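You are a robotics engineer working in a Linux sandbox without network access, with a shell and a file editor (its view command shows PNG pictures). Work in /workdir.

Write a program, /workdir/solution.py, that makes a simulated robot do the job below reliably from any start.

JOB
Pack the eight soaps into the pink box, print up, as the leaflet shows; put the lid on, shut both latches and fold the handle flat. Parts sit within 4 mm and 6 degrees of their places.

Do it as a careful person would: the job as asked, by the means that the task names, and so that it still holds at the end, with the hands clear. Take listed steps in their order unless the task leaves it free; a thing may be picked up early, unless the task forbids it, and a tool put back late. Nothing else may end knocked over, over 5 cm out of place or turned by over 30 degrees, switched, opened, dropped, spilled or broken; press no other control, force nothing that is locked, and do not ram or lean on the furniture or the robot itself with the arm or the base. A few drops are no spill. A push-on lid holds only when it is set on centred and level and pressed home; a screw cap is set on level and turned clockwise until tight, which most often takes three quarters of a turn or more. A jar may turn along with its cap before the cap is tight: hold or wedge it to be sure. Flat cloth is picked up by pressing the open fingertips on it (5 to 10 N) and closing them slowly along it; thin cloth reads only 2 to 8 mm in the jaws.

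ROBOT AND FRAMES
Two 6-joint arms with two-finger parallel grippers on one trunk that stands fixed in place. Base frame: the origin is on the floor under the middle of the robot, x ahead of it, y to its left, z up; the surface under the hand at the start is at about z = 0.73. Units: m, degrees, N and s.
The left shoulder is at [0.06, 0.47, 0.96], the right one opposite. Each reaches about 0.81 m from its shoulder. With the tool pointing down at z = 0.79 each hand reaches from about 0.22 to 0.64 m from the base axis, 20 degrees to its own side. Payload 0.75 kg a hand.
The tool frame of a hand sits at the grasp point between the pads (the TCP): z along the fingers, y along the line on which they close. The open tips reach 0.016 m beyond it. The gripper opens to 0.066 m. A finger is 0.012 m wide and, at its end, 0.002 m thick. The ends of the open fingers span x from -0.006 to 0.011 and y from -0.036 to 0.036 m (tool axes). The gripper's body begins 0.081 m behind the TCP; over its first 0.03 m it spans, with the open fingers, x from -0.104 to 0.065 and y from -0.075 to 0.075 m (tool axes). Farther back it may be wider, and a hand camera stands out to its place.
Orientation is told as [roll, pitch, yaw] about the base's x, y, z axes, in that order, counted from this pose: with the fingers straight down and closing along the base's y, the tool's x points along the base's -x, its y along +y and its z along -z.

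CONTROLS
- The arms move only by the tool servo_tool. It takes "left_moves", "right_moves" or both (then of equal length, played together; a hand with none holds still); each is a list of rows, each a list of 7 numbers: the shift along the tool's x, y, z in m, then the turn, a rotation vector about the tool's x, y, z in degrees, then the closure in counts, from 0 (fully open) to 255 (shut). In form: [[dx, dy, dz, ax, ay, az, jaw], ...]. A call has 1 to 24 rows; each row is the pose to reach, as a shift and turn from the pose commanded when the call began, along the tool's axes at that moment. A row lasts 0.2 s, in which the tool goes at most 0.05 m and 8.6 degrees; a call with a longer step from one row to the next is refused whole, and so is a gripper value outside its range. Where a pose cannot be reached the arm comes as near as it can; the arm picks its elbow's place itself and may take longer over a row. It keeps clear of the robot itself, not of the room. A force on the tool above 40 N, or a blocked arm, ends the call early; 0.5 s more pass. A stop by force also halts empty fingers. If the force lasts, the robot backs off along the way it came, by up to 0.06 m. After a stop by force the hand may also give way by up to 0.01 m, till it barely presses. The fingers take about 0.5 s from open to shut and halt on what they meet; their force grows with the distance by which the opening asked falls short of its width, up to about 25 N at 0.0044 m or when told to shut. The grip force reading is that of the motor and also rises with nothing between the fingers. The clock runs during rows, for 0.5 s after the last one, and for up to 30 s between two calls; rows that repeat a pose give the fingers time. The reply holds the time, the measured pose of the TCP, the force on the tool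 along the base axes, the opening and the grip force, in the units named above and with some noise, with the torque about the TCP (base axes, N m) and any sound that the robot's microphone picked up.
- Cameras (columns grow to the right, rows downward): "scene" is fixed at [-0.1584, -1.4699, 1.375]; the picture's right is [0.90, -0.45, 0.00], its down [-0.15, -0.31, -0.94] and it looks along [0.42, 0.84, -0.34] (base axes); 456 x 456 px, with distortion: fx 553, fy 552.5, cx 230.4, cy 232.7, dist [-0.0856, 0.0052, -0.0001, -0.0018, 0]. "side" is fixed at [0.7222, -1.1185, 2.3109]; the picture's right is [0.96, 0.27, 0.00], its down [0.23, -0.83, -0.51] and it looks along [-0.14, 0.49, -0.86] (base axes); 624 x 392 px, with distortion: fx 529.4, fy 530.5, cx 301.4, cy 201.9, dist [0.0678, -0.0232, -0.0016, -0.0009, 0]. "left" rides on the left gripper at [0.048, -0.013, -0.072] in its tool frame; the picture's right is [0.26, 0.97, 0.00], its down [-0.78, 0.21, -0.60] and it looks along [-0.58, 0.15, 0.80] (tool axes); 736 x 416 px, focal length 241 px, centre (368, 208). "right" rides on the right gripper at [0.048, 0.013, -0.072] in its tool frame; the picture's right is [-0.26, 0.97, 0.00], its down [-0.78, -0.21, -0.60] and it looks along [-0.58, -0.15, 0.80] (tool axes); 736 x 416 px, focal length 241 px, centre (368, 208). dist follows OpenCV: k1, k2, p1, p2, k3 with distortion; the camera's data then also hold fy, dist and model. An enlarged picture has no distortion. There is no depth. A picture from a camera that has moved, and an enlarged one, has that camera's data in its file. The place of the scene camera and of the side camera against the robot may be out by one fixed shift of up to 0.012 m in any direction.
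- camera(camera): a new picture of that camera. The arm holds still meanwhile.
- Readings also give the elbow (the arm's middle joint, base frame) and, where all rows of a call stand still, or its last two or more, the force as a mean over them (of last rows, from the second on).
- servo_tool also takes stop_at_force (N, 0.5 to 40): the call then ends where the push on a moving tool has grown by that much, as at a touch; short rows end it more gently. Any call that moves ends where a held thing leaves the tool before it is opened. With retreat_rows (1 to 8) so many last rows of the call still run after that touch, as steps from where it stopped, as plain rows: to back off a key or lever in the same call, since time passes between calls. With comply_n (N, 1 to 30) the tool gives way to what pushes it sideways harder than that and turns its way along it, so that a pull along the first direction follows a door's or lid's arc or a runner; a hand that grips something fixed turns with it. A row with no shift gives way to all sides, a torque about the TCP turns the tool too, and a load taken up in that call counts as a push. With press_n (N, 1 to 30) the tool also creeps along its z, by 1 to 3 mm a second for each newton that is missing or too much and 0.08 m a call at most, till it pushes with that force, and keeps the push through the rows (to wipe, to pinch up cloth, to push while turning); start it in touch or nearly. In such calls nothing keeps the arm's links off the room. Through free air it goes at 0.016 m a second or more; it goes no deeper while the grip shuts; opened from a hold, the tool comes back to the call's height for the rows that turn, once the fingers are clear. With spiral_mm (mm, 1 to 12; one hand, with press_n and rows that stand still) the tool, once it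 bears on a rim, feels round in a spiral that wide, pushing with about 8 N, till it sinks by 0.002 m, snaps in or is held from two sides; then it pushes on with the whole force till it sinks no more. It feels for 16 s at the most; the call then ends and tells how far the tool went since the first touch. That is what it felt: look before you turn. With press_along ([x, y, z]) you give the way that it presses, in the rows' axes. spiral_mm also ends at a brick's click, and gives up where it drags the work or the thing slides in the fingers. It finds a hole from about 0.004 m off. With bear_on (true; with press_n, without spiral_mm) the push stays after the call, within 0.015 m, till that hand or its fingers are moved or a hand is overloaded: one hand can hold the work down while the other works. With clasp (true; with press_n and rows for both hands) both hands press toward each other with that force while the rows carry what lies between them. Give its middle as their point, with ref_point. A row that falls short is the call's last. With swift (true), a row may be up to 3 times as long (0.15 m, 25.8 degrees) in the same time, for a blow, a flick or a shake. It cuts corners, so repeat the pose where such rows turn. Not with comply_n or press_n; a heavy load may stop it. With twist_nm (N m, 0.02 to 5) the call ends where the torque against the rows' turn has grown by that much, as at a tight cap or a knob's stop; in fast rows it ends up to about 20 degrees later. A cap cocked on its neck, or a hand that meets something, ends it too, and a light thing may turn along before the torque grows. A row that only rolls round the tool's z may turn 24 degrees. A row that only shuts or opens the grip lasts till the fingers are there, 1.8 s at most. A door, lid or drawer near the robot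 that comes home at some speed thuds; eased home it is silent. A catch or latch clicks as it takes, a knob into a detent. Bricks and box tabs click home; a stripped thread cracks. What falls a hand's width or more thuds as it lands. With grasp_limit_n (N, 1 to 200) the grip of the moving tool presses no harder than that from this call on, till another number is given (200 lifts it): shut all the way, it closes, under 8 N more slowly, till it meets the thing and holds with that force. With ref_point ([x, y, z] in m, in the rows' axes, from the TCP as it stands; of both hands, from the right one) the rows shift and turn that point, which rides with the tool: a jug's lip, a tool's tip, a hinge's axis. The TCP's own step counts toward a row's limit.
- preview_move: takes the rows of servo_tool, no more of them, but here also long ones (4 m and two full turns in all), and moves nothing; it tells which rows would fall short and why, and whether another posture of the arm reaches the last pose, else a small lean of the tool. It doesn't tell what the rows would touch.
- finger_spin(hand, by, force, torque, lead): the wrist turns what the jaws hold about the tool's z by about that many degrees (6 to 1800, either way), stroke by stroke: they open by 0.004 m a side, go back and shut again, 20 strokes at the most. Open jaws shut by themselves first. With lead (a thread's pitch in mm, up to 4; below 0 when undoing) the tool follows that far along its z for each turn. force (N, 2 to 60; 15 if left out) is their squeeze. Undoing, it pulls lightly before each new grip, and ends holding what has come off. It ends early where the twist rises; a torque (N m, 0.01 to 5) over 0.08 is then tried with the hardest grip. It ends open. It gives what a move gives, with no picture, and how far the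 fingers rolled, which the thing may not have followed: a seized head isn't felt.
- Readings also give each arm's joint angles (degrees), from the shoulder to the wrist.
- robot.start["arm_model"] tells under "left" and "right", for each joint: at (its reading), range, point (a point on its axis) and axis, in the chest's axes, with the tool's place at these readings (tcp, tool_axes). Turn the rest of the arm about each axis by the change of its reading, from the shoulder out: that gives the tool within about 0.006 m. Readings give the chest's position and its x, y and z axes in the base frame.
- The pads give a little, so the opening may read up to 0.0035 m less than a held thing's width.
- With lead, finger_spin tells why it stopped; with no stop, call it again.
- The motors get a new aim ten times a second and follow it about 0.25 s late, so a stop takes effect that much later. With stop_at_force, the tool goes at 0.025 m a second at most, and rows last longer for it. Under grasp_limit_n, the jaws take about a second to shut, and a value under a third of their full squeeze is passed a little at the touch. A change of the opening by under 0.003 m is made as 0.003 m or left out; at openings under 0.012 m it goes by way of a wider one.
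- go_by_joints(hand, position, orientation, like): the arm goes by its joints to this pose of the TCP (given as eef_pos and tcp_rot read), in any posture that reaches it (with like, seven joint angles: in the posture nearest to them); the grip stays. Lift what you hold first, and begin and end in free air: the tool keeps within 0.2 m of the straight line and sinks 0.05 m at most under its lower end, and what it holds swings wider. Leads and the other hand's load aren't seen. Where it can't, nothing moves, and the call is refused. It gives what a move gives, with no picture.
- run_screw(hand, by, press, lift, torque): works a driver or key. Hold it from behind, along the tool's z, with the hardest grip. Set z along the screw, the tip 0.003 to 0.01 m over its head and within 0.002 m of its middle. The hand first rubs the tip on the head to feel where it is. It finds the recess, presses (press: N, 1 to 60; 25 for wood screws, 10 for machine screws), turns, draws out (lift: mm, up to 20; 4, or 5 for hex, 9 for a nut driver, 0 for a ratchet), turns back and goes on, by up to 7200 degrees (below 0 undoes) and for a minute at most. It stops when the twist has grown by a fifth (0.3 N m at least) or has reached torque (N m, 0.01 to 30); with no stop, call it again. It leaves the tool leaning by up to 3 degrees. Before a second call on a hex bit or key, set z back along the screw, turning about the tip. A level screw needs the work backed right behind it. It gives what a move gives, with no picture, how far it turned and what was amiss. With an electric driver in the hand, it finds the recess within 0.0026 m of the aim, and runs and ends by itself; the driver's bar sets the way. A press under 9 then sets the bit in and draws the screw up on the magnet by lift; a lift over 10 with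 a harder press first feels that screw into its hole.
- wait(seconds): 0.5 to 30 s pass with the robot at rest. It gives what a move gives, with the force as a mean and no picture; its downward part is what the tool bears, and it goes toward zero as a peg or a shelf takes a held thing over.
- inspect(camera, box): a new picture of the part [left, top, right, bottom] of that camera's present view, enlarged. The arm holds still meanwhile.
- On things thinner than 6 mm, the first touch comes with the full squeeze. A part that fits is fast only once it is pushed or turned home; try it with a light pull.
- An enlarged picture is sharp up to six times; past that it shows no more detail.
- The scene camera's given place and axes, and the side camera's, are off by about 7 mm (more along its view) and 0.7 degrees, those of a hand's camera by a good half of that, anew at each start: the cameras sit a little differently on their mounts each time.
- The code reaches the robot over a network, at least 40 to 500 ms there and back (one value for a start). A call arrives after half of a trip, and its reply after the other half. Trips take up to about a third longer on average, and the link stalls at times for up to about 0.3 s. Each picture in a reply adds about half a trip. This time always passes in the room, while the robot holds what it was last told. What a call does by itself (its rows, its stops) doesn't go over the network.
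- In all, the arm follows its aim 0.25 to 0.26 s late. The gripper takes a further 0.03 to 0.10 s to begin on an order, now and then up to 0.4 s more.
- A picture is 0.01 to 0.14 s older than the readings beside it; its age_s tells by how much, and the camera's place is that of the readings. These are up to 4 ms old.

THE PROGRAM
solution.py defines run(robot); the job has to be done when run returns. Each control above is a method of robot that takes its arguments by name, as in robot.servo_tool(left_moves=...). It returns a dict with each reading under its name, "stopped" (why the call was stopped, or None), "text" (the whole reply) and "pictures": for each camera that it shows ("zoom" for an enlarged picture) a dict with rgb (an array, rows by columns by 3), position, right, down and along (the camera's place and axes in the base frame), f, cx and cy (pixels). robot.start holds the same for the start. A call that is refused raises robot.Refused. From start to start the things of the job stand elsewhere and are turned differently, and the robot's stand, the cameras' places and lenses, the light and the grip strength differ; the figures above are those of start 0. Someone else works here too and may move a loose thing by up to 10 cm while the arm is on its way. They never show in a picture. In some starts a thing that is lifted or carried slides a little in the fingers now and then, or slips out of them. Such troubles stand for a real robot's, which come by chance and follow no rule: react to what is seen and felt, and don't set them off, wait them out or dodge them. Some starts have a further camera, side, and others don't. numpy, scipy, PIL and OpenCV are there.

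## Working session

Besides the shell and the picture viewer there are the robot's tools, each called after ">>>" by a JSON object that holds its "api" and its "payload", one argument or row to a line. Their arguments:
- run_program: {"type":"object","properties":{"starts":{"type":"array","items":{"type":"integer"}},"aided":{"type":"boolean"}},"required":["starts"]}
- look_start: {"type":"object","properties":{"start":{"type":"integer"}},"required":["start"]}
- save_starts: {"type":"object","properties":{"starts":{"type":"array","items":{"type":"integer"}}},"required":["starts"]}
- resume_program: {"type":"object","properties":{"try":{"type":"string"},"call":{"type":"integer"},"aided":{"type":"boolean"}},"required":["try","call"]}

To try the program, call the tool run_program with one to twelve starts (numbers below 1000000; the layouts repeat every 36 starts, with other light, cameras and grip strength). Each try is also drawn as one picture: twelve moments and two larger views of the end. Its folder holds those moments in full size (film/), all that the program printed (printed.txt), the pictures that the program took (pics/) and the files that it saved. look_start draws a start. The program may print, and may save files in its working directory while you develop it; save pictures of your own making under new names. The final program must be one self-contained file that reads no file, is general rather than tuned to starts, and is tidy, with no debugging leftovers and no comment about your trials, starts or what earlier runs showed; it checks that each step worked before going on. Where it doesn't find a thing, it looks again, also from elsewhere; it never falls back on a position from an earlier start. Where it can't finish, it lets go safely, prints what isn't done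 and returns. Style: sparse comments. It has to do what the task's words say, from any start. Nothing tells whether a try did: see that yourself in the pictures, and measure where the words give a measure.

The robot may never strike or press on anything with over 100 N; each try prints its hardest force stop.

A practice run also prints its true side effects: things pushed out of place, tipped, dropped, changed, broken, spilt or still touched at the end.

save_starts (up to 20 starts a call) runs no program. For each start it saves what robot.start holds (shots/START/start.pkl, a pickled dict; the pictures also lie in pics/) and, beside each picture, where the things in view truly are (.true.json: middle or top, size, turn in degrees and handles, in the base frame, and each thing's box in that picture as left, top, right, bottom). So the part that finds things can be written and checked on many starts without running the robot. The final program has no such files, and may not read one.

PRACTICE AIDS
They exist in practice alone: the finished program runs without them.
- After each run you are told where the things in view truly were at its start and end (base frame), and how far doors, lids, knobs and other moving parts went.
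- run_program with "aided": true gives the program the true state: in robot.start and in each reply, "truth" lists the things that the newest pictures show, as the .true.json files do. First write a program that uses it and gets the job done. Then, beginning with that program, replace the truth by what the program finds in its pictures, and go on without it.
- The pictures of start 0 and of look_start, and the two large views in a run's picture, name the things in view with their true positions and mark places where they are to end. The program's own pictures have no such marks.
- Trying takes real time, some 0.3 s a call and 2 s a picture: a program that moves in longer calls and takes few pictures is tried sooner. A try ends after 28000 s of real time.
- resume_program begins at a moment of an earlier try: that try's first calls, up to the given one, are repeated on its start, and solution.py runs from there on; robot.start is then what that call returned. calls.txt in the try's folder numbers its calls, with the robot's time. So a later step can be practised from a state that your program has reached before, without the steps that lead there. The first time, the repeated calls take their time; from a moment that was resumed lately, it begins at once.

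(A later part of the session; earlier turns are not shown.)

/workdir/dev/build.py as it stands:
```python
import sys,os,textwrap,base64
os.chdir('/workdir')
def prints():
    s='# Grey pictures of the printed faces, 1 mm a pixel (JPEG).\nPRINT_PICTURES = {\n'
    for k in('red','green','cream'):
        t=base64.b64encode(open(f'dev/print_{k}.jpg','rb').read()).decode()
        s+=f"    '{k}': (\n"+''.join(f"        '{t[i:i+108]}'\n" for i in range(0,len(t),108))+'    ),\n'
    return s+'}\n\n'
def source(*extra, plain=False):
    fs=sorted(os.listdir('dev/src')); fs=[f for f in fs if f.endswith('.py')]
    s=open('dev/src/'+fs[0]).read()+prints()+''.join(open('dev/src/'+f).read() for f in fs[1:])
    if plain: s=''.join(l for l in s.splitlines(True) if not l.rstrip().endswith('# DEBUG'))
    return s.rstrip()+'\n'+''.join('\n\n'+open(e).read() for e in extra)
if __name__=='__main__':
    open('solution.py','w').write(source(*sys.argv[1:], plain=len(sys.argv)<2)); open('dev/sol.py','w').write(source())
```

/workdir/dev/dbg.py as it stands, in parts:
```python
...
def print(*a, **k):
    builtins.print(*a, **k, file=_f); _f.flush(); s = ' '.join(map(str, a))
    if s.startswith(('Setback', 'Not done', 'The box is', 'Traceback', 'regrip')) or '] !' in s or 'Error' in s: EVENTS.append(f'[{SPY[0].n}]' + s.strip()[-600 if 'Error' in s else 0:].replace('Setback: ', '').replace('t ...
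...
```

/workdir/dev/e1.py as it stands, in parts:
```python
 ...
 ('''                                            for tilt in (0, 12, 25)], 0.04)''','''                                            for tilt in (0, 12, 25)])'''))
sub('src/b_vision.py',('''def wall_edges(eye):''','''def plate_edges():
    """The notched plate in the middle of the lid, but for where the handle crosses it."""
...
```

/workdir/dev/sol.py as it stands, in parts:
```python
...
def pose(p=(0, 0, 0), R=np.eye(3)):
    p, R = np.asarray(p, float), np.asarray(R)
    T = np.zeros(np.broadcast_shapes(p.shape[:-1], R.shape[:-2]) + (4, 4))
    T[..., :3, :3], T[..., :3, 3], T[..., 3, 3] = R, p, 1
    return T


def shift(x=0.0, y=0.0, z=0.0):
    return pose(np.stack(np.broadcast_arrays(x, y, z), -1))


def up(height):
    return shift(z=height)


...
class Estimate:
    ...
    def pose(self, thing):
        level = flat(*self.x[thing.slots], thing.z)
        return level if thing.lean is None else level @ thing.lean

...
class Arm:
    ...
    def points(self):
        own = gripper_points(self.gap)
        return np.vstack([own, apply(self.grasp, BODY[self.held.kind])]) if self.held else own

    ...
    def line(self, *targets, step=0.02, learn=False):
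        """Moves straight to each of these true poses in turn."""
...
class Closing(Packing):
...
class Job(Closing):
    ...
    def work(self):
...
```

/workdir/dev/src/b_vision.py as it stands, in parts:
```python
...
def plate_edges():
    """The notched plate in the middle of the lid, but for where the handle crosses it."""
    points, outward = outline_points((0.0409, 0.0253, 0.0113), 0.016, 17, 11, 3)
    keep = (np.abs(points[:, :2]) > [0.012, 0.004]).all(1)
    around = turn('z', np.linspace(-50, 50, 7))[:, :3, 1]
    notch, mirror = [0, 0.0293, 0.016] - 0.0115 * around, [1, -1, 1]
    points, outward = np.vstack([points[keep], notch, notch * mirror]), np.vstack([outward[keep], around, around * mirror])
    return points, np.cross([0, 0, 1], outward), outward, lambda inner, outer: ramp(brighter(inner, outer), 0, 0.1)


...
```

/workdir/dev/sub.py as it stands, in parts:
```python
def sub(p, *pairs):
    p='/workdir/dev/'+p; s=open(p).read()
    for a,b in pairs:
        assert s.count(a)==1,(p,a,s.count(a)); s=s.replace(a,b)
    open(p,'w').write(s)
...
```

```bash
cd /workdir/dev; python - <<'E'
from sub import sub
sub('src/b_vision.py',('''    points, outward = np.vstack([points[keep], notch, notch * mirror]), np.vstack([outward[keep], around, around * mirror])
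''','''    points, outward = (np.vstack([all[keep], more, more * mirror]) for all, more in ((points, notch), (outward, around)))
'''))
sub('src/b_vision.py',('''    points, outward = (np.vstack([all[keep], more, more * mirror]) for all, more in ((points, notch), (outward, around)))
''','''    points = np.vstack([points[keep], notch, notch * mirror])
    outward = np.vstack([outward[keep], around, around * mirror])
'''))
E
cd ..; python dev/build.py dev/dbg.py dev/r1.py; cd dev; cat r1.py r7.py r8.py; (python t_plan.py $(seq 0 2 35) > /tmp/pa.txt 2>&1 &) ; timeout 550 python t_plan.py $(seq 1 2 35) > /tmp/pb.txt 2>&1; sort -n /tmp/pa.txt /tmp/pb.txt | cut -c1-230
```

```text
@guarded
def run(robot):
    Job(robot).work()
@guarded
def run(robot):
    job = resumed(robot, '/workdir/runs/029_start222/s98.pkl')
    for _ in range(3):
        if len(job.filled) < 2: job.attempt(job.pack_next) or job.recover()
_set_in = Packing.set_in
RNG = np.random.default_rng()
DONE = set()
def set_in(self, arm, slot):
    index = arm.held.slot
    if index < 2 and abs(slot[0, 3]) > 0.01 and index not in DONE:
        DONE.add(index)
        slot = shift(np.sign(slot[0, 3]) * RNG.uniform(0.004, 0.008), RNG.uniform(-0.002, 0.002)) @ slot @ turn('z', RNG.uniform(-2, 2))
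        print('FORCED', slot[:2, 3].round(4))
    _set_in(self, arm, slot)
Packing.set_in = set_in
_steps = Job.steps
Job.steps = lambda self: _steps(self)[:2] + (('packing', self.unfinished_slots()[0] < 2, self.pack_next),)
@guarded
def run(robot):
    Job(robot).work()
0 True 30s b:sR(0.50,-0.24,-82) R! r:cL R! g:cL G! r:cL R! r:dL r:cL R! g:cR G! c:cL C! c:dL c:cL C!
1 True 25s r:cR b:sR(0.42,-0.22,-82) R! R! g:cL G! r:cL R! r:cL R! g:cL G! c:cL C! c:cL C!
2 True 28s b:sR(0.55,-0.14,-66) g:cR b:sR(0.42,-0.22,-82) R! r:cL R! G! r:cL R! r:cL R! g:cL G! c:cL C! c:dL c:cL C!
3 True 39s r:cR b:sR(0.34,-0.32,0) r:cR b:sR(0.50,-0.26,-82) R! R! G! R! r:cL R! g:cL G! c:cL C! c:cL C!
4 True 36s R! r:cL R! G! r:cL R! r:dL R! g:cL G! c:cL C! c:dL C!
5 True 46s b:sR(0.46,-0.26,-90) R! r:cL R! g:cL G! r:cL R! r:cL R! g:cL G! c:cL C! c:dL C!
6 True 24s R! r:cL R! G! r:cL R! r:cL R! g:cL G! c:cL C! c:cL C!
7 True 64s g:dR b:sR(0.44,-0.26,-82) R! r:cL R! g:cL G! r:cL R! r:dR r:cR R! g:cL G! c:cL C! c:cL C!
8 True 25s R! r:cL R! G! r:cR R! r:cL R! g:cL G! c:cL C! c:cL C!
9 True 44s g:cR r:cL r:cR b:sR(0.44,-0.26,-82) R! r:cL R! G! r:cL R! r:cL R! g:cL G! c:cL C! c:cL C!
10 True 41s r:cR b:sR(0.44,-0.30,-82) R! r:cL R! g:cL G! r:cL R! r:cL R! g:cR G! c:cL C! c:dL c:cL C!
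11 True 61s r:cR c:cL r:dR g:cR b:sR(0.63,-0.37,168) g:cR l:cR(0.54,-0.70,-118) r:cL r:dR b:sR(0.44,-0.28,-82) R! r:cL R! G! r:cL R! r:cL R! g:cL G! c:cL C! c:dL c:cL C!
12 True 26s b:sR(0.44,-0.28,98) R! r:cL R! G! r:cL R! r:cR R! g:cL G! c:cL C! c:cL C!
13 True 61s b:sR(0.40,-0.26,-82) r:cL R! r:cL R! g:cL G! r:dL r:cL R! r:dL r:cL R! c:cR g:cL G! c:cL C! c:cL C!
14 True 62s r:cR r:cR b:sR(0.42,-0.26,98) R! R! g:cL G! r:cL R! r:dL r:cL R! g:dR G! c:cL C! c:cL C!
15 True 35s r:cR b:sR(0.46,-0.24,98) R! R! G! r:cL R! r:dL r:cL R! g:cL G! c:cL C! c:dL c:cL C!
16 True 44s b:sR(0.50,-0.31,4) g:cR r:cR b:sR(0.42,-0.26,98) R! R! G! r:cL R! r:dL R! g:cL G! c:cL C! c:cL C!
17 True 56s b:sR(0.44,-0.26,-17) c:cR c:cR c:cR c:cR r:cR b:sR(0.44,-0.26,-82) R! R! G! r:cL R! r:dL R! g:cL G! C! c:cL C!
18 True 16s r:cR b:sR(0.42,-0.22,98) R! R! G! r:cL R! r:cL R! g:cL G! c:cL C! c:cL C!
19 True 26s b:sR(0.44,-0.26,-82) g:cL r:cL R! r:cL R! g:cL G! r:dL R! l:cR(0.58,-0.67,114) r:dR R! g:cL G! c:cL C! c:dL c:cL C!
20 True 26s b:sR(0.42,-0.26,-82) R! r:cL R! G! r:cL R! r:cR R! g:cL G! c:cL C! c:cL C!
21 True 19s r:cR b:sR(0.44,-0.26,98) R! R! G! r:cL R! r:cL R! g:cL G! c:cL C! c:cL C!
22 True 42s g:cL r:cR c:cR b:sR(0.44,-0.28,98) R! r:cL R! g:cL G! r:cL R! r:cL R! g:cL G! c:cL C! c:cL C!
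23 True 30s b:sR(0.41,-0.34,81) b:sR(0.42,-0.28,98) R! r:cL R! G! r:cL R! r:dR r:cR R! g:cL G! c:cL C! c:dL c:cL C!
24 True 20s b:sR(0.50,-0.22,90) R! r:cL R! g:cL G! r:cL R! r:cL R! g:cR G! C! c:cL C!
25 True 26s b:sR(0.42,-0.26,-90) r:cL R! r:cL R! G! r:cL R! r:cR R! g:cL G! c:cL C! c:cL C!
26 True 44s g:cR b:sR(0.40,-0.30,-82) R! r:cL R! G! R! r:dL R! g:cL G! c:cL C! c:dL C!
28 True 52s g:cR b:sR(0.42,-0.28,-82) r:cL R! r:cL R! G! r:dL R! r:dR R! g:cL G! c:cL C! c:dL c:cL C!
30 True 29s b:sR(0.39,-0.30,-27) b:sR(0.42,-0.28,-82) R! r:cL R! G! r:cL R! r:cR R! g:cL G! c:cL C! c:cL C!
```

```bash
cd /workdir/dev; sleep 100; sort -n /tmp/pa.txt /tmp/pb.txt | tail -9 | cut -c1-200; timeout 300 python t_plan.py 27 29 31 33 35 | cut -c1-200; cat > r9.py <<'E'
RNG = np.random.default_rng()
MODE = RNG.choice(['bias', 'askew'])
STATE = {'n': 0}
_seat_for = Closing.seat_for
def seat_for(self, arm, grip, like):
    seat = _seat_for(self, arm, grip, like)
    if arm.held and not STATE['n']:
        STATE['n'] = 1
        a = RNG.uniform(0, 2 * np.pi); d = RNG.uniform(0.004, 0.008) if MODE == 'bias' else RNG.uniform(0.006, 0.014)
        print('Setback: FORCED', MODE, (d * 1000 * np.array([np.cos(a), np.sin(a)])).round(1))
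        return seat @ shift(d * np.cos(a), d * np.sin(a))
    return seat
Closing.seat_for = seat_for
_try = Closing.try_seat
def try_seat(self, arm, seat):
    lid = _try(self, arm, seat)
    if MODE == 'askew' and STATE['n'] == 1:
        STATE['n'] = 2
        tip = RNG.uniform(-0.022, 0.022)
        arm.line(pose(tip * lid[:3, 1] - [0, 0, abs(tip) / 3]) @ arm.tool, step=0.008)
        print('Setback: FORCED tip', round(tip * 1000))
        return up(-0.012) @ lid
    return lid
Closing.try_seat = try_seat
_steps = Job.steps
Job.steps = lambda self: _steps(self)[:2] + _steps(self)[3:5]
@guarded
def run(robot):
    Job(robot).work()
E
cd ..; python dev/build.py dev/dbg.py dev/r9.py
```

```text
22 True 42s g:cL r:cR c:cR b:sR(0.44,-0.28,98) R! r:cL R! g:cL G! r:cL R! r:cL R! g:cL G! c:cL C! c:cL C!
23 True 30s b:sR(0.41,-0.34,81) b:sR(0.42,-0.28,98) R! r:cL R! G! r:cL R! r:dR r:cR R! g:cL G! c:cL C! c:dL c:cL C!
24 True 20s b:sR(0.50,-0.22,90) R! r:cL R! g:cL G! r:cL R! r:cL R! g:cR G! C! c:cL C!
25 True 26s b:sR(0.42,-0.26,-90) r:cL R! r:cL R! G! r:cL R! r:cR R! g:cL G! c:cL C! c:cL C!
26 True 44s g:cR b:sR(0.40,-0.30,-82) R! r:cL R! G! R! r:dL R! g:cL G! c:cL C! c:dL C!
28 True 52s g:cR b:sR(0.42,-0.28,-82) r:cL R! r:cL R! G! r:dL R! r:dR R! g:cL G! c:cL C! c:dL c:cL C!
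30 True 29s b:sR(0.39,-0.30,-27) b:sR(0.42,-0.28,-82) R! r:cL R! G! r:cL R! r:cR R! g:cL G! c:cL C! c:cL C!
32 True 29s b:sR(0.44,-0.28,98) R! r:cL R! G! r:cL R! r:dL R! g:cL G! c:cL C! c:cL C!
34 True 39s b:sR(0.38,-0.22,-98) r:cL R! r:cL R! g:cL G! r:cL R! r:dL R! g:dL G! c:cL C! c:cL C!
27 True 31s b:sR(0.40,-0.24,-82) r:cL R! r:cL R! g:cL G! r:cL R! r:dR R! g:cL G! c:cL C! c:cL C!
29 True 19s b:sR(0.44,-0.24,98) R! r:cL R! G! r:cL R! r:cL R! g:cL G! c:cL C! c:cL C!
31 True 44s c:cR l:cR(0.46,-0.57,-13) b:sR(0.44,-0.26,-82) c:cR r:cL R! r:cL R! g:cL G! r:cL R! r:dL r:cL R! g:cL G! C! c:cL C!
33 True 56s r:cR r:cR b:sR(0.42,-0.28,-82) R! R! G! r:cL R! r:dL R! g:cL G! c:cL C! c:dL C!
35 True 30s r:cR b:sR(0.40,-0.26,-82) R! R! G! r:cL R! r:dL R! g:cL G! c:cL C! c:cL C!
```

>>> {"api": "run_program", "payload": {
  "starts": [432,436,438,440,444,450,452,453,456,457,463,464],
  "aided": true
}}

```text
start 432: the program ran to its end; ended at 151 s after 91 calls; force stops 0; side effects: none; picture: runs/041_start432/film.png
truly, at the start (base frame, m): storage box middle [0.607, -0.239, 0.805], turned -43.0 degrees; soap pack middle [0.333, 0.2, 0.747], turned 78.0 degrees; soap pack middle [0.338, 0.059, 0.747], turned -73.0 degrees; soap pack middle [0.643, 0.22, 0.745], turned -110.0 degrees; soap pack middle [0.327, -0.117, 0.752], turned 87.0 degrees; soap pack middle [0.531, 0.224, 0.752], turned -99.0 degrees; soap pack middle [0.461, 0.044, 0.747], turned -79.0 degrees; soap pack middle [0.613, 0.039, 0.747], turned -75.0 degrees; soap pack middle [0.435, 0.21, 0.745], turned -105.0 degrees; soap box lid middle [0.479, -0.554, 0.741], turned -173.0 degrees; pink box left latch middle [0.494, -0.133, 0.841], turned to 168.0 degrees (shut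 0.0, open 168.0); soap lid carry handle middle [0.478, -0.554, 0.773], turned to 90.0 degrees (shut 0.0, open 90.0)
truly, at the end (base frame, m): storage box middle [0.488, -0.252, 0.805], turned -81.0 degrees; soap pack middle [0.333, 0.2, 0.747], turned 78.0 degrees; soap pack middle [0.338, 0.059, 0.747], turned -73.0 degrees; soap pack middle [0.643, 0.22, 0.745], turned -110.0 degrees; soap pack middle [0.327, -0.117, 0.752], turned 87.0 degrees; soap pack middle [0.531, 0.224, 0.752], turned -99.0 degrees; soap pack middle [0.461, 0.044, 0.747], turned -79.0 degrees; soap pack middle [0.613, 0.039, 0.747], turned -75.0 degrees; soap pack middle [0.435, 0.21, 0.745], turned -105.0 degrees; soap box lid middle [0.487, -0.251, 0.88], turned -82.0 degrees; soap lid carry handle middle [0.484, -0.252, 0.912], turned to 82.3 degrees (shut 0.0, open 90.0)
truly, parts that move: pink box left latch turns from 0 (shut) to 168 (open) degrees: 168 at the start, 167.9 to 168 on the way, 167.9 at the end; soap lid carry handle turns from 0 (shut) to 90 (open) degrees: 90 at the start, 81.3 to 92 on the way, 82.3 at the end; pink box right latch turns from 0 (shut) to 168 (open) degrees: 168 at the start, 168 to 168 on the way, 168 at the end
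[57]FORCED askew [1.4 7.9]; [71]FORCED tip 9; [91]The box is packed and shut. wall 164

start 436: the program ran to its end; ended at 187 s after 145 calls; force stops 0; side effects: none; picture: runs/041_start436/film.png
truly, at the start (base frame, m): storage box middle [0.468, -0.27, 0.805], turned 104.0 degrees; soap pack middle [0.291, 0.196, 0.747], turned -96.0 degrees; soap pack middle [0.477, -0.015, 0.747], turned -96.0 degrees; soap pack middle [0.586, 0.16, 0.745], turned -129.0 degrees; soap pack middle [0.302, 0.013, 0.752], turned 83.0 degrees; soap pack middle [0.482, 0.163, 0.752], turned -90.0 degrees; soap pack middle [0.386, 0.005, 0.747], turned -88.0 degrees; soap pack middle [0.581, 0.008, 0.747], turned -103.0 degrees; soap pack middle [0.378, 0.165, 0.745], turned -95.0 degrees; soap box lid middle [0.467, -0.631, 0.741], turned -176.0 degrees; pink box left latch middle [0.506, -0.421, 0.841], turned to 168.0 degrees (shut 0.0, open 168.0); pink box right latch middle [0.43, -0.119, 0.841], turned to 168.0 degrees (shut 0.0, open 168.0); soap lid carry handle middle [0.467, -0.631, 0.773], turned to 90.0 degrees (shut 0.0, open 90.0)
truly, at the end (base frame, m): storage box middle [0.476, -0.274, 0.805], turned 105.0 degrees; soap pack middle [0.291, 0.196, 0.747], turned -96.0 degrees; soap pack middle [0.477, -0.015, 0.747], turned -96.0 degrees; soap pack middle [0.586, 0.16, 0.745], turned -129.0 degrees; soap pack middle [0.302, 0.013, 0.752], turned 83.0 degrees; soap pack middle [0.482, 0.163, 0.752], turned -90.0 degrees; soap pack middle [0.386, 0.005, 0.747], turned -88.0 degrees; soap pack middle [0.581, 0.008, 0.747], turned -103.0 degrees; soap pack middle [0.378, 0.165, 0.745], turned -95.0 degrees; soap box lid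 middle [0.476, -0.274, 0.88], turned -76.0 degrees; pink box left latch middle [0.517, -0.425, 0.841], turned to 167.9 degrees (shut 0.0, open 168.0); soap lid carry handle middle [0.477, -0.274, 0.912], turned to 91.8 degrees (shut 0.0, open 90.0)
truly, parts that move: pink box left latch turns from 0 (shut) to 168 (open) degrees: 168 at the start, 167.9 to 168 on the way, 167.9 at the end; pink box right latch turns from 0 (shut) to 168 (open) degrees: 168 at the start, 168 to 168 on the way, 168 at the end; soap lid carry handle turns from 0 (shut) to 90 (open) degrees: 90 at the start, 89.3 to 92 on the way, 91.8 at the end
[41]lid lies elsewhere; [54]FORCED askew [-6.5 -2.8]; [69]FORCED tip -11; [145]The box is packed and shut. wall 207

start 438: the program ran to its end; ended at 423 s after 260 calls; force stops 0; side effects: none; picture: runs/041_start438/film.png
truly, at the start (base frame, m): storage box middle [0.502, -0.217, 0.805], turned 89.0 degrees; soap pack middle [0.28, 0.212, 0.747], turned -93.0 degrees; soap pack middle [0.488, 0.046, 0.747], turned -97.0 degrees; soap pack middle [0.555, 0.32, 0.745], turned -163.0 degrees; soap pack middle [0.31, -0.083, 0.752], turned 83.0 degrees; soap pack middle [0.464, 0.192, 0.752], turned -88.0 degrees; soap pack middle [0.355, 0.06, 0.747], turned -112.0 degrees; soap pack middle [0.597, 0.045, 0.747], turned 112.0 degrees; soap pack middle [0.377, 0.216, 0.745], turned -80.0 degrees; soap box lid middle [0.448, -0.571, 0.741], turned -18.0 degrees; pink box left latch middle [0.499, -0.373, 0.841], turned to 168.0 degrees (shut 0.0, open 168.0)
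truly, at the end (base frame, m): storage box middle [0.494, -0.219, 0.805], turned 89.0 degrees; soap pack middle [0.28, 0.212, 0.747], turned -93.0 degrees; soap pack middle [0.488, 0.046, 0.747], turned -97.0 degrees; soap pack middle [0.555, 0.32, 0.745], turned -163.0 degrees; soap pack middle [0.31, -0.083, 0.752], turned 83.0 degrees; soap pack middle [0.464, 0.192, 0.752], turned -88.0 degrees; soap pack middle [0.355, 0.06, 0.747], turned -112.0 degrees; soap pack middle [0.597, 0.045, 0.747], turned 112.0 degrees; soap pack middle [0.377, 0.216, 0.745], turned -80.0 degrees; soap box lid middle [0.511, -0.505, 0.741], turned -1.0 degrees; pink box left latch middle [0.492, -0.375, 0.841], turned to 167.9 degrees (shut 0.0, open 168.0); soap lid carry handle middle [0.511, -0.528, 0.757], turned to 20.9 degrees (shut 0.0, open 90.0)
truly, parts that move: pink box left latch turns from 0 (shut) to 168 (open) degrees: 168 at the start, 167.9 to 168 on the way, 167.9 at the end; soap lid carry handle turns from 0 (shut) to 90 (open) degrees: 90 at the start, 20.9 to 92 on the way, 20.9 at the end; pink box right latch turns from 0 (shut) to 168 (open) degrees: 168 at the start, 167.9 to 168 on the way, 167.9 at the end
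[42]FORCED askew [10.5  7.2]; [61]FORCED tip 14; [95]lid does not go down; [121]fingers missed lid; [141]fingers missed lid; [161]fingers missed lid; [176]fingers missed lid; [193]fingers missed lid; [208]fingers missed lid; [226]fingers missed lid; [241]fingers missed lid; [257]fingers missed lid; [260]Not done: putting lid on, seating lid wall 329

start 440: the program ran to its end; ended at 116 s after 86 calls; force stops 0; side effects: none; picture: runs/041_start440/film.png
truly, at the start (base frame, m): storage box middle [0.428, -0.265, 0.805], turned -95.0 degrees; soap pack middle [0.286, 0.204, 0.747], turned -72.0 degrees; soap pack middle [0.547, -0.012, 0.747], turned 169.0 degrees; soap pack middle [0.595, 0.177, 0.745], turned -91.0 degrees; soap pack middle [0.264, -0.014, 0.752], turned -96.0 degrees; soap pack middle [0.474, 0.204, 0.752], turned -102.0 degrees; soap pack middle [0.389, 0.01, 0.747], turned -153.0 degrees; soap pack middle [0.61, -0.309, 0.747], turned 89.0 degrees; soap pack middle [0.375, 0.168, 0.745], turned -89.0 degrees; soap box lid middle [0.512, -0.666, 0.741], turned 172.0 degrees; pink box left latch middle [0.442, -0.11, 0.841], turned to 168.0 degrees (shut 0.0, open 168.0); pink box right latch middle [0.414, -0.42, 0.841], turned to 168.0 degrees (shut 0.0, open 168.0)
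truly, at the end (base frame, m): storage box middle [0.428, -0.265, 0.805], turned -95.0 degrees; soap pack middle [0.286, 0.204, 0.747], turned -72.0 degrees; soap pack middle [0.547, -0.012, 0.747], turned 169.0 degrees; soap pack middle [0.595, 0.177, 0.745], turned -91.0 degrees; soap pack middle [0.264, -0.014, 0.752], turned -96.0 degrees; soap pack middle [0.474, 0.204, 0.752], turned -102.0 degrees; soap pack middle [0.389, 0.01, 0.747], turned -153.0 degrees; soap pack middle [0.61, -0.309, 0.747], turned 89.0 degrees; soap pack middle [0.375, 0.168, 0.745], turned -89.0 degrees; soap box lid middle [0.43, -0.266, 0.88], turned -95.0 degrees; pink box right latch middle [0.414, -0.42, 0.841], turned to 168.0 degrees (shut 0.0, open 168.0); soap lid carry handle middle [0.431, -0.266, 0.912], turned to 92.0 degrees (shut 0.0, open 90.0)
truly, parts that move: pink box left latch turns from 0 (shut) to 168 (open) degrees: 168 at the start, 168 to 168 on the way, 168 at the end; pink box right latch turns from 0 (shut) to 168 (open) degrees: 168 at the start, 168 to 168 on the way, 168 at the end; soap lid carry handle turns from 0 (shut) to 90 (open) degrees: 90 at the start, 89.3 to 92 on the way, 92 at the end
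[47]FORCED bias [2.8 5. ]; [86]The box is packed and shut. wall 128

start 444: the program ran to its end; ended at 174 s after 116 calls; force stops 0; side effects: none; picture: runs/041_start444/film.png
truly, at the start (base frame, m): storage box middle [0.502, -0.269, 0.805], turned -7.0 degrees; soap pack middle [0.294, 0.156, 0.747], turned -78.0 degrees; soap pack middle [0.478, -0.01, 0.747], turned -95.0 degrees; soap pack middle [0.584, 0.115, 0.745], turned 103.0 degrees; soap pack middle [0.282, -0.03, 0.752], turned -85.0 degrees; soap pack middle [0.489, 0.152, 0.752], turned -86.0 degrees; soap pack middle [0.378, -0.001, 0.747], turned -96.0 degrees; soap pack middle [0.597, -0.089, 0.747], turned -7.0 degrees; soap pack middle [0.389, 0.185, 0.745], turned -101.0 degrees; soap box lid middle [0.452, -0.669, 0.741], turned 139.0 degrees; pink box left latch middle [0.348, -0.249, 0.841], turned to 168.0 degrees (shut 0.0, open 168.0)
truly, at the end (base frame, m): storage box middle [0.441, -0.279, 0.805], turned 97.0 degrees; soap pack middle [0.294, 0.156, 0.747], turned -78.0 degrees; soap pack middle [0.478, -0.01, 0.747], turned -95.0 degrees; soap pack middle [0.584, 0.115, 0.745], turned 103.0 degrees; soap pack middle [0.282, -0.03, 0.752], turned -85.0 degrees; soap pack middle [0.489, 0.152, 0.752], turned -86.0 degrees; soap pack middle [0.378, -0.001, 0.747], turned -96.0 degrees; soap pack middle [0.591, -0.507, 0.747], turned 90.0 degrees; soap pack middle [0.389, 0.185, 0.745], turned -101.0 degrees; soap box lid middle [0.443, -0.28, 0.88], turned -83.0 degrees; pink box left latch middle [0.461, -0.434, 0.841], turned to 167.9 degrees (shut 0.0, open 168.0); soap lid carry handle middle [0.444, -0.28, 0.912], turned to 91.3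 degrees (shut 0.0, open 90.0)
truly, parts that move: pink box left latch turns from 0 (shut) to 168 (open) degrees: 168 at the start, 167.9 to 168 on the way, 167.9 at the end; soap lid carry handle turns from 0 (shut) to 90 (open) degrees: 90 at the start, 88.3 to 91.3 on the way, 91.3 at the end; pink box right latch turns from 0 (shut) to 168 (open) degrees: 168 at the start, 168 to 168 on the way, 168 at the end
[94]FORCED bias [3.2 2.9]; [116]The box is packed and shut. wall 199

start 450: the program ran to its end; ended at 329 s after 240 calls; force stops 0; side effects: none; picture: runs/041_start450/film.png
truly, at the start (base frame, m): storage box middle [0.309, -0.2, 0.805], turned 93.0 degrees; soap pack middle [0.25, 0.228, 0.747], turned -81.0 degrees; soap pack middle [0.502, -0.112, 0.747], turned 161.0 degrees; soap pack middle [0.508, 0.188, 0.745], turned -94.0 degrees; soap pack middle [0.233, 0.07, 0.752], turned -90.0 degrees; soap pack middle [0.42, 0.234, 0.752], turned -95.0 degrees; soap pack middle [0.372, 0.057, 0.747], turned -112.0 degrees; soap pack middle [0.507, 0.075, 0.747], turned -1.0 degrees; soap pack middle [0.336, 0.2, 0.745], turned -90.0 degrees; soap box lid middle [0.426, -0.55, 0.741], turned 159.0 degrees; pink box left latch middle [0.317, -0.356, 0.841], turned to 168.0 degrees (shut 0.0, open 168.0); pink box right latch middle [0.3, -0.045, 0.841], turned to 168.0 degrees (shut 0.0, open 168.0); soap lid carry handle middle [0.425, -0.55, 0.773], turned to 90.0 degrees (shut 0.0, open 90.0)
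truly, at the end (base frame, m): storage box middle [0.529, -0.234, 0.805], turned 98.0 degrees; soap pack middle [0.25, 0.228, 0.747], turned -81.0 degrees; soap pack middle [0.318, -0.699, 0.747], turned 0.0 degrees; soap pack middle [0.508, 0.188, 0.745], turned -94.0 degrees; soap pack middle [0.233, 0.07, 0.752], turned -90.0 degrees; soap pack middle [0.42, 0.234, 0.752], turned -95.0 degrees; soap pack middle [0.372, 0.057, 0.747], turned -112.0 degrees; soap pack middle [0.507, 0.075, 0.747], turned -1.0 degrees; soap pack middle [0.336, 0.2, 0.745], turned -90.0 degrees; soap box lid middle [0.53, -0.236, 0.88], turned -82.0 degrees; pink box left latch middle [0.55, -0.389, 0.841], turned to 167.8 degrees (shut 0.0, open 168.0); soap lid carry handle middle [0.529, -0.237, 0.912], turned to 89.2 degrees (shut 0.0, open 90.0)
truly, parts that move: pink box left latch turns from 0 (shut) to 168 (open) degrees: 168 at the start, 167.8 to 168 on the way, 167.8 at the end; pink box right latch turns from 0 (shut) to 168 (open) degrees: 168 at the start, 168 to 168 on the way, 168 at the end; soap lid carry handle turns from 0 (shut) to 90 (open) degrees: 90 at the start, 87.2 to 92 on the way, 89.2 at the end
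[82]FORCED askew [-4.2  6.7]; [97]FORCED tip -15; [179]lid does not go down; [240]The box is packed and shut. wall 339

start 452: the program ran to its end; ended at 130 s after 87 calls; force stops 0; side effects: none; picture: runs/041_start452/film.png
truly, at the start (base frame, m): storage box middle [0.433, -0.252, 0.805], turned -154.0 degrees; soap pack middle [0.24, 0.259, 0.747], turned -120.0 degrees; soap pack middle [0.414, 0.066, 0.747], turned -88.0 degrees; soap pack middle [0.517, 0.195, 0.745], turned -102.0 degrees; soap pack middle [0.243, 0.035, 0.752], turned 88.0 degrees; soap pack middle [0.422, 0.214, 0.752], turned -87.0 degrees; soap pack middle [0.327, 0.039, 0.747], turned -92.0 degrees; soap pack middle [0.527, 0.061, 0.747], turned -153.0 degrees; soap pack middle [0.336, 0.205, 0.745], turned -91.0 degrees; soap box lid middle [0.401, -0.593, 0.741], turned 30.0 degrees; pink box right latch middle [0.293, -0.32, 0.841], turned to 168.0 degrees (shut 0.0, open 168.0)
truly, at the end (base frame, m): storage box middle [0.404, -0.266, 0.805], turned 98.0 degrees; soap pack middle [0.24, 0.259, 0.747], turned -120.0 degrees; soap pack middle [0.414, 0.066, 0.747], turned -88.0 degrees; soap pack middle [0.517, 0.195, 0.745], turned -102.0 degrees; soap pack middle [0.243, 0.035, 0.752], turned 88.0 degrees; soap pack middle [0.422, 0.214, 0.752], turned -87.0 degrees; soap pack middle [0.327, 0.039, 0.747], turned -92.0 degrees; soap pack middle [0.527, 0.061, 0.747], turned -153.0 degrees; soap pack middle [0.336, 0.205, 0.745], turned -91.0 degrees; soap box lid middle [0.402, -0.267, 0.88], turned 98.0 degrees; pink box left latch middle [0.425, -0.42, 0.841], turned to 167.9 degrees (shut 0.0, open 168.0); soap lid carry handle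 middle [0.405, -0.267, 0.912], turned to 84.6 degrees (shut 0.0, open 90.0)
truly, parts that move: pink box right latch turns from 0 (shut) to 168 (open) degrees: 168 at the start, 167.9 to 168 on the way, 167.9 at the end; soap lid carry handle turns from 0 (shut) to 90 (open) degrees: 90 at the start, 83.1 to 90.6 on the way, 84.6 at the end; pink box left latch turns from 0 (shut) to 168 (open) degrees: 168 at the start, 167.9 to 168 on the way, 167.9 at the end
[53]FORCED bias [0.4 6.9]; [87]The box is packed and shut. wall 138

start 453: the program ran to its end; ended at 213 s after 124 calls; force stops 0; side effects: none; picture: runs/041_start453/film.png
truly, at the start (base frame, m): storage box middle [0.459, -0.231, 0.805], turned 161.0 degrees; soap pack middle [0.288, 0.239, 0.747], turned -120.0 degrees; soap pack middle [0.471, 0.041, 0.747], turned -89.0 degrees; soap pack middle [0.595, 0.173, 0.745], turned -62.0 degrees; soap pack middle [0.285, 0.05, 0.752], turned -87.0 degrees; soap pack middle [0.479, 0.213, 0.752], turned -91.0 degrees; soap pack middle [0.384, 0.024, 0.747], turned -81.0 degrees; soap pack middle [0.583, -0.043, 0.747], turned 0.0 degrees; soap pack middle [0.386, 0.19, 0.745], turned 90.0 degrees; soap box lid middle [0.539, -0.634, 0.741], turned -12.0 degrees; pink box right latch middle [0.312, -0.18, 0.841], turned to 168.0 degrees (shut 0.0, open 168.0)
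truly, at the end (base frame, m): storage box middle [0.426, -0.263, 0.805], turned 98.0 degrees; soap pack middle [0.288, 0.239, 0.747], turned -120.0 degrees; soap pack middle [0.471, 0.041, 0.747], turned -89.0 degrees; soap pack middle [0.595, 0.173, 0.745], turned -62.0 degrees; soap pack middle [0.285, 0.05, 0.752], turned -87.0 degrees; soap pack middle [0.479, 0.213, 0.752], turned -91.0 degrees; soap pack middle [0.384, 0.024, 0.747], turned -81.0 degrees; soap pack middle [0.309, -0.583, 0.747], turned 89.0 degrees; soap pack middle [0.386, 0.19, 0.745], turned 90.0 degrees; soap box lid middle [0.426, -0.264, 0.88], turned 98.0 degrees; pink box left latch middle [0.448, -0.417, 0.841], turned to 167.9 degrees (shut 0.0, open 168.0); soap lid carry handle middle [0.432, -0.263, 0.911], turned to 76.2 degrees (shut 0.0, open 90.0)
truly, parts that move: pink box right latch turns from 0 (shut) to 168 (open) degrees: 168 at the start, 167.9 to 168 on the way, 167.9 at the end; soap lid carry handle turns from 0 (shut) to 90 (open) degrees: 90 at the start, 76.2 to 90.6 on the way, 76.2 at the end; pink box left latch turns from 0 (shut) to 168 (open) degrees: 168 at the start, 167.9 to 168 on the way, 167.9 at the end
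[84]FORCED bias [-1.6 -5.8]; [124]The box is packed and shut. wall 218

start 456: the program ran to its end; ended at 141 s after 123 calls; force stops 0; side effects: none; picture: runs/041_start456/film.png
truly, at the start (base frame, m): storage box middle [0.527, -0.218, 0.805], turned 96.0 degrees; soap pack middle [0.334, 0.265, 0.747], turned -77.0 degrees; soap pack middle [0.465, 0.058, 0.747], turned -91.0 degrees; soap pack middle [0.563, 0.251, 0.745], turned -82.0 degrees; soap pack middle [0.318, -0.149, 0.752], turned 11.0 degrees; soap pack middle [0.446, 0.233, 0.752], turned -110.0 degrees; soap pack middle [0.385, 0.042, 0.747], turned -86.0 degrees; soap pack middle [0.566, 0.04, 0.747], turned -84.0 degrees; soap pack middle [0.295, 0.036, 0.745], turned 101.0 degrees; soap box lid middle [0.44, -0.6, 0.741], turned -151.0 degrees; pink box left latch middle [0.544, -0.373, 0.841], turned to 168.0 degrees (shut 0.0, open 168.0)
truly, at the end (base frame, m): storage box middle [0.493, -0.219, 0.805], turned 89.0 degrees; soap pack middle [0.334, 0.265, 0.747], turned -77.0 degrees; soap pack middle [0.465, 0.058, 0.747], turned -91.0 degrees; soap pack middle [0.563, 0.251, 0.745], turned -82.0 degrees; soap pack middle [0.318, -0.149, 0.752], turned 11.0 degrees; soap pack middle [0.446, 0.233, 0.752], turned -110.0 degrees; soap pack middle [0.385, 0.042, 0.747], turned -86.0 degrees; soap pack middle [0.566, 0.04, 0.747], turned -84.0 degrees; soap pack middle [0.295, 0.036, 0.745], turned 101.0 degrees; soap box lid middle [0.491, -0.217, 0.88], turned -90.0 degrees; pink box left latch middle [0.491, -0.375, 0.841], turned to 167.9 degrees (shut 0.0, open 168.0); soap lid carry handle middle [0.491, -0.217, 0.912], turned to 89.6 degrees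 (shut 0.0, open 90.0)
truly, parts that move: pink box left latch turns from 0 (shut) to 168 (open) degrees: 168 at the start, 167.9 to 168 on the way, 167.9 at the end; soap lid carry handle turns from 0 (shut) to 90 (open) degrees: 90 at the start, 89.4 to 92 on the way, 89.6 at the end; pink box right latch turns from 0 (shut) to 168 (open) degrees: 168 at the start, 167.9 to 168 on the way, 167.9 at the end
[62]FORCED bias [5.6 4. ]; [123]The box is packed and shut. wall 155

start 457: the program ran to its end; ended at 155 s after 129 calls; force stops 0; side effects: none; picture: runs/041_start457/film.png
truly, at the start (base frame, m): storage box middle [0.448, -0.143, 0.805], turned -87.0 degrees; soap pack middle [0.284, 0.295, 0.747], turned -93.0 degrees; soap pack middle [0.626, -0.173, 0.747], turned -108.0 degrees; soap pack middle [0.588, 0.29, 0.745], turned 93.0 degrees; soap pack middle [0.281, -0.032, 0.752], turned -80.0 degrees; soap pack middle [0.483, 0.37, 0.752], turned 91.0 degrees; soap pack middle [0.384, 0.108, 0.747], turned -103.0 degrees; soap pack middle [0.551, 0.153, 0.747], turned 165.0 degrees; soap pack middle [0.364, 0.288, 0.745], turned -87.0 degrees; soap box lid middle [0.494, -0.556, 0.741], turned 24.0 degrees; pink box right latch middle [0.455, -0.298, 0.841], turned to 168.0 degrees (shut 0.0, open 168.0); pink box left latch middle [0.441, 0.013, 0.841], turned to 168.0 degrees (shut 0.0, open 168.0)
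truly, at the end (base frame, m): storage box middle [0.431, -0.262, 0.805], turned -82.0 degrees; soap pack middle [0.284, 0.295, 0.747], turned -93.0 degrees; soap pack middle [0.626, -0.173, 0.747], turned -108.0 degrees; soap pack middle [0.588, 0.29, 0.745], turned 93.0 degrees; soap pack middle [0.281, -0.032, 0.752], turned -80.0 degrees; soap pack middle [0.483, 0.37, 0.752], turned 91.0 degrees; soap pack middle [0.384, 0.108, 0.747], turned -103.0 degrees; soap pack middle [0.551, 0.153, 0.747], turned 165.0 degrees; soap pack middle [0.364, 0.288, 0.745], turned -87.0 degrees; soap box lid middle [0.433, -0.264, 0.88], turned 98.0 degrees; pink box right latch middle [0.452, -0.417, 0.841], turned to 167.9 degrees (shut 0.0, open 168.0); soap lid carry handle middle [0.444, -0.262, 0.91], turned to 64.1 degrees (shut 0.0, open 90.0)
truly, parts that move: pink box right latch turns from 0 (shut) to 168 (open) degrees: 168 at the start, 167.9 to 168 on the way, 167.9 at the end; pink box left latch turns from 0 (shut) to 168 (open) degrees: 168 at the start, 168 to 168 on the way, 168 at the end; soap lid carry handle turns from 0 (shut) to 90 (open) degrees: 90 at the start, 64.1 to 90 on the way, 64.1 at the end
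[59]FORCED bias [-5.2 -0.9]; [129]The box is packed and shut. wall 184

start 463: the program ran to its end; ended at 218 s after 137 calls; force stops 0; side effects: none; picture: runs/041_start463/film.png
truly, at the start (base frame, m): storage box middle [0.51, -0.192, 0.805], turned 179.0 degrees; soap pack middle [0.329, 0.337, 0.747], turned -91.0 degrees; soap pack middle [0.523, 0.161, 0.747], turned -88.0 degrees; soap pack middle [0.637, 0.394, 0.745], turned 85.0 degrees; soap pack middle [0.324, 0.151, 0.752], turned -86.0 degrees; soap pack middle [0.469, 0.32, 0.752], turned -74.0 degrees; soap pack middle [0.432, 0.168, 0.747], turned -82.0 degrees; soap pack middle [0.641, 0.063, 0.747], turned -64.0 degrees; soap pack middle [0.5, 0.016, 0.745], turned 26.0 degrees; soap box lid middle [0.492, -0.525, 0.741], turned -73.0 degrees; pink box right latch middle [0.354, -0.19, 0.841], turned to 168.0 degrees (shut 0.0, open 168.0)
truly, at the end (base frame, m): storage box middle [0.433, -0.273, 0.805], turned 98.0 degrees; soap pack middle [0.329, 0.337, 0.747], turned -91.0 degrees; soap pack middle [0.523, 0.161, 0.747], turned -88.0 degrees; soap pack middle [0.637, 0.394, 0.745], turned 85.0 degrees; soap pack middle [0.324, 0.151, 0.752], turned -86.0 degrees; soap pack middle [0.469, 0.32, 0.752], turned -74.0 degrees; soap pack middle [0.432, 0.168, 0.747], turned -82.0 degrees; soap pack middle [0.641, 0.063, 0.747], turned -64.0 degrees; soap pack middle [0.376, 0.018, 0.745], turned 26.0 degrees; soap box lid middle [0.431, -0.273, 0.88], turned -82.0 degrees; pink box left latch middle [0.456, -0.427, 0.841], turned to 167.9 degrees (shut 0.0, open 168.0); soap lid carry handle middle [0.431, -0.274, 0.912], turned to 90.6 degrees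 (shut 0.0, open 90.0)
truly, parts that move: pink box right latch turns from 0 (shut) to 168 (open) degrees: 168 at the start, 167.9 to 168 on the way, 167.9 at the end; soap lid carry handle turns from 0 (shut) to 90 (open) degrees: 90 at the start, 90 to 92 on the way, 90.6 at the end; pink box left latch turns from 0 (shut) to 168 (open) degrees: 168 at the start, 167.9 to 168 on the way, 167.9 at the end
[113]FORCED bias [2.6 4.2]; [137]The box is packed and shut. wall 211

start 464: the program ran to its end; ended at 168 s after 144 calls; force stops 0; side effects: none; picture: runs/041_start464/film.png
truly, at the start (base frame, m): storage box middle [0.555, -0.302, 0.805], turned 46.0 degrees; soap pack middle [0.305, 0.222, 0.747], turned -94.0 degrees; soap pack middle [0.486, 0.036, 0.747], turned -92.0 degrees; soap pack middle [0.59, 0.228, 0.745], turned 109.0 degrees; soap pack middle [0.295, -0.048, 0.752], turned -76.0 degrees; soap pack middle [0.47, 0.175, 0.752], turned -92.0 degrees; soap pack middle [0.392, -0.009, 0.747], turned -97.0 degrees; soap pack middle [0.616, -0.005, 0.747], turned -83.0 degrees; soap pack middle [0.392, 0.152, 0.745], turned -86.0 degrees; soap box lid middle [0.443, -0.609, 0.741], turned 3.0 degrees; pink box left latch middle [0.446, -0.414, 0.841], turned to 168.0 degrees (shut 0.0, open 168.0)
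truly, at the end (base frame, m): storage box middle [0.45, -0.283, 0.805], turned 96.0 degrees; soap pack middle [0.305, 0.222, 0.747], turned -94.0 degrees; soap pack middle [0.486, 0.036, 0.747], turned -92.0 degrees; soap pack middle [0.59, 0.228, 0.745], turned 109.0 degrees; soap pack middle [0.295, -0.048, 0.752], turned -76.0 degrees; soap pack middle [0.47, 0.175, 0.752], turned -92.0 degrees; soap pack middle [0.392, -0.009, 0.747], turned -97.0 degrees; soap pack middle [0.616, -0.005, 0.747], turned -83.0 degrees; soap pack middle [0.392, 0.152, 0.745], turned -86.0 degrees; soap box lid middle [0.452, -0.284, 0.88], turned 96.0 degrees; pink box left latch middle [0.465, -0.438, 0.841], turned to 167.8 degrees (shut 0.0, open 168.0); soap lid carry handle middle [0.471, -0.282, 0.903], turned to 39.3 degrees (shut 0.0, open 90.0)
truly, parts that move: pink box left latch turns from 0 (shut) to 168 (open) degrees: 168 at the start, 167.8 to 168 on the way, 167.8 at the end; soap lid carry handle turns from 0 (shut) to 90 (open) degrees: 90 at the start, 36.1 to 90 on the way, 39.3 at the end; pink box right latch turns from 0 (shut) to 168 (open) degrees: 168 at the start, 168 to 168 on the way, 168 at the end
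[57]FORCED askew [-10.9   6. ]; [70]FORCED tip 22; [144]The box is packed and shut. wall 215
```

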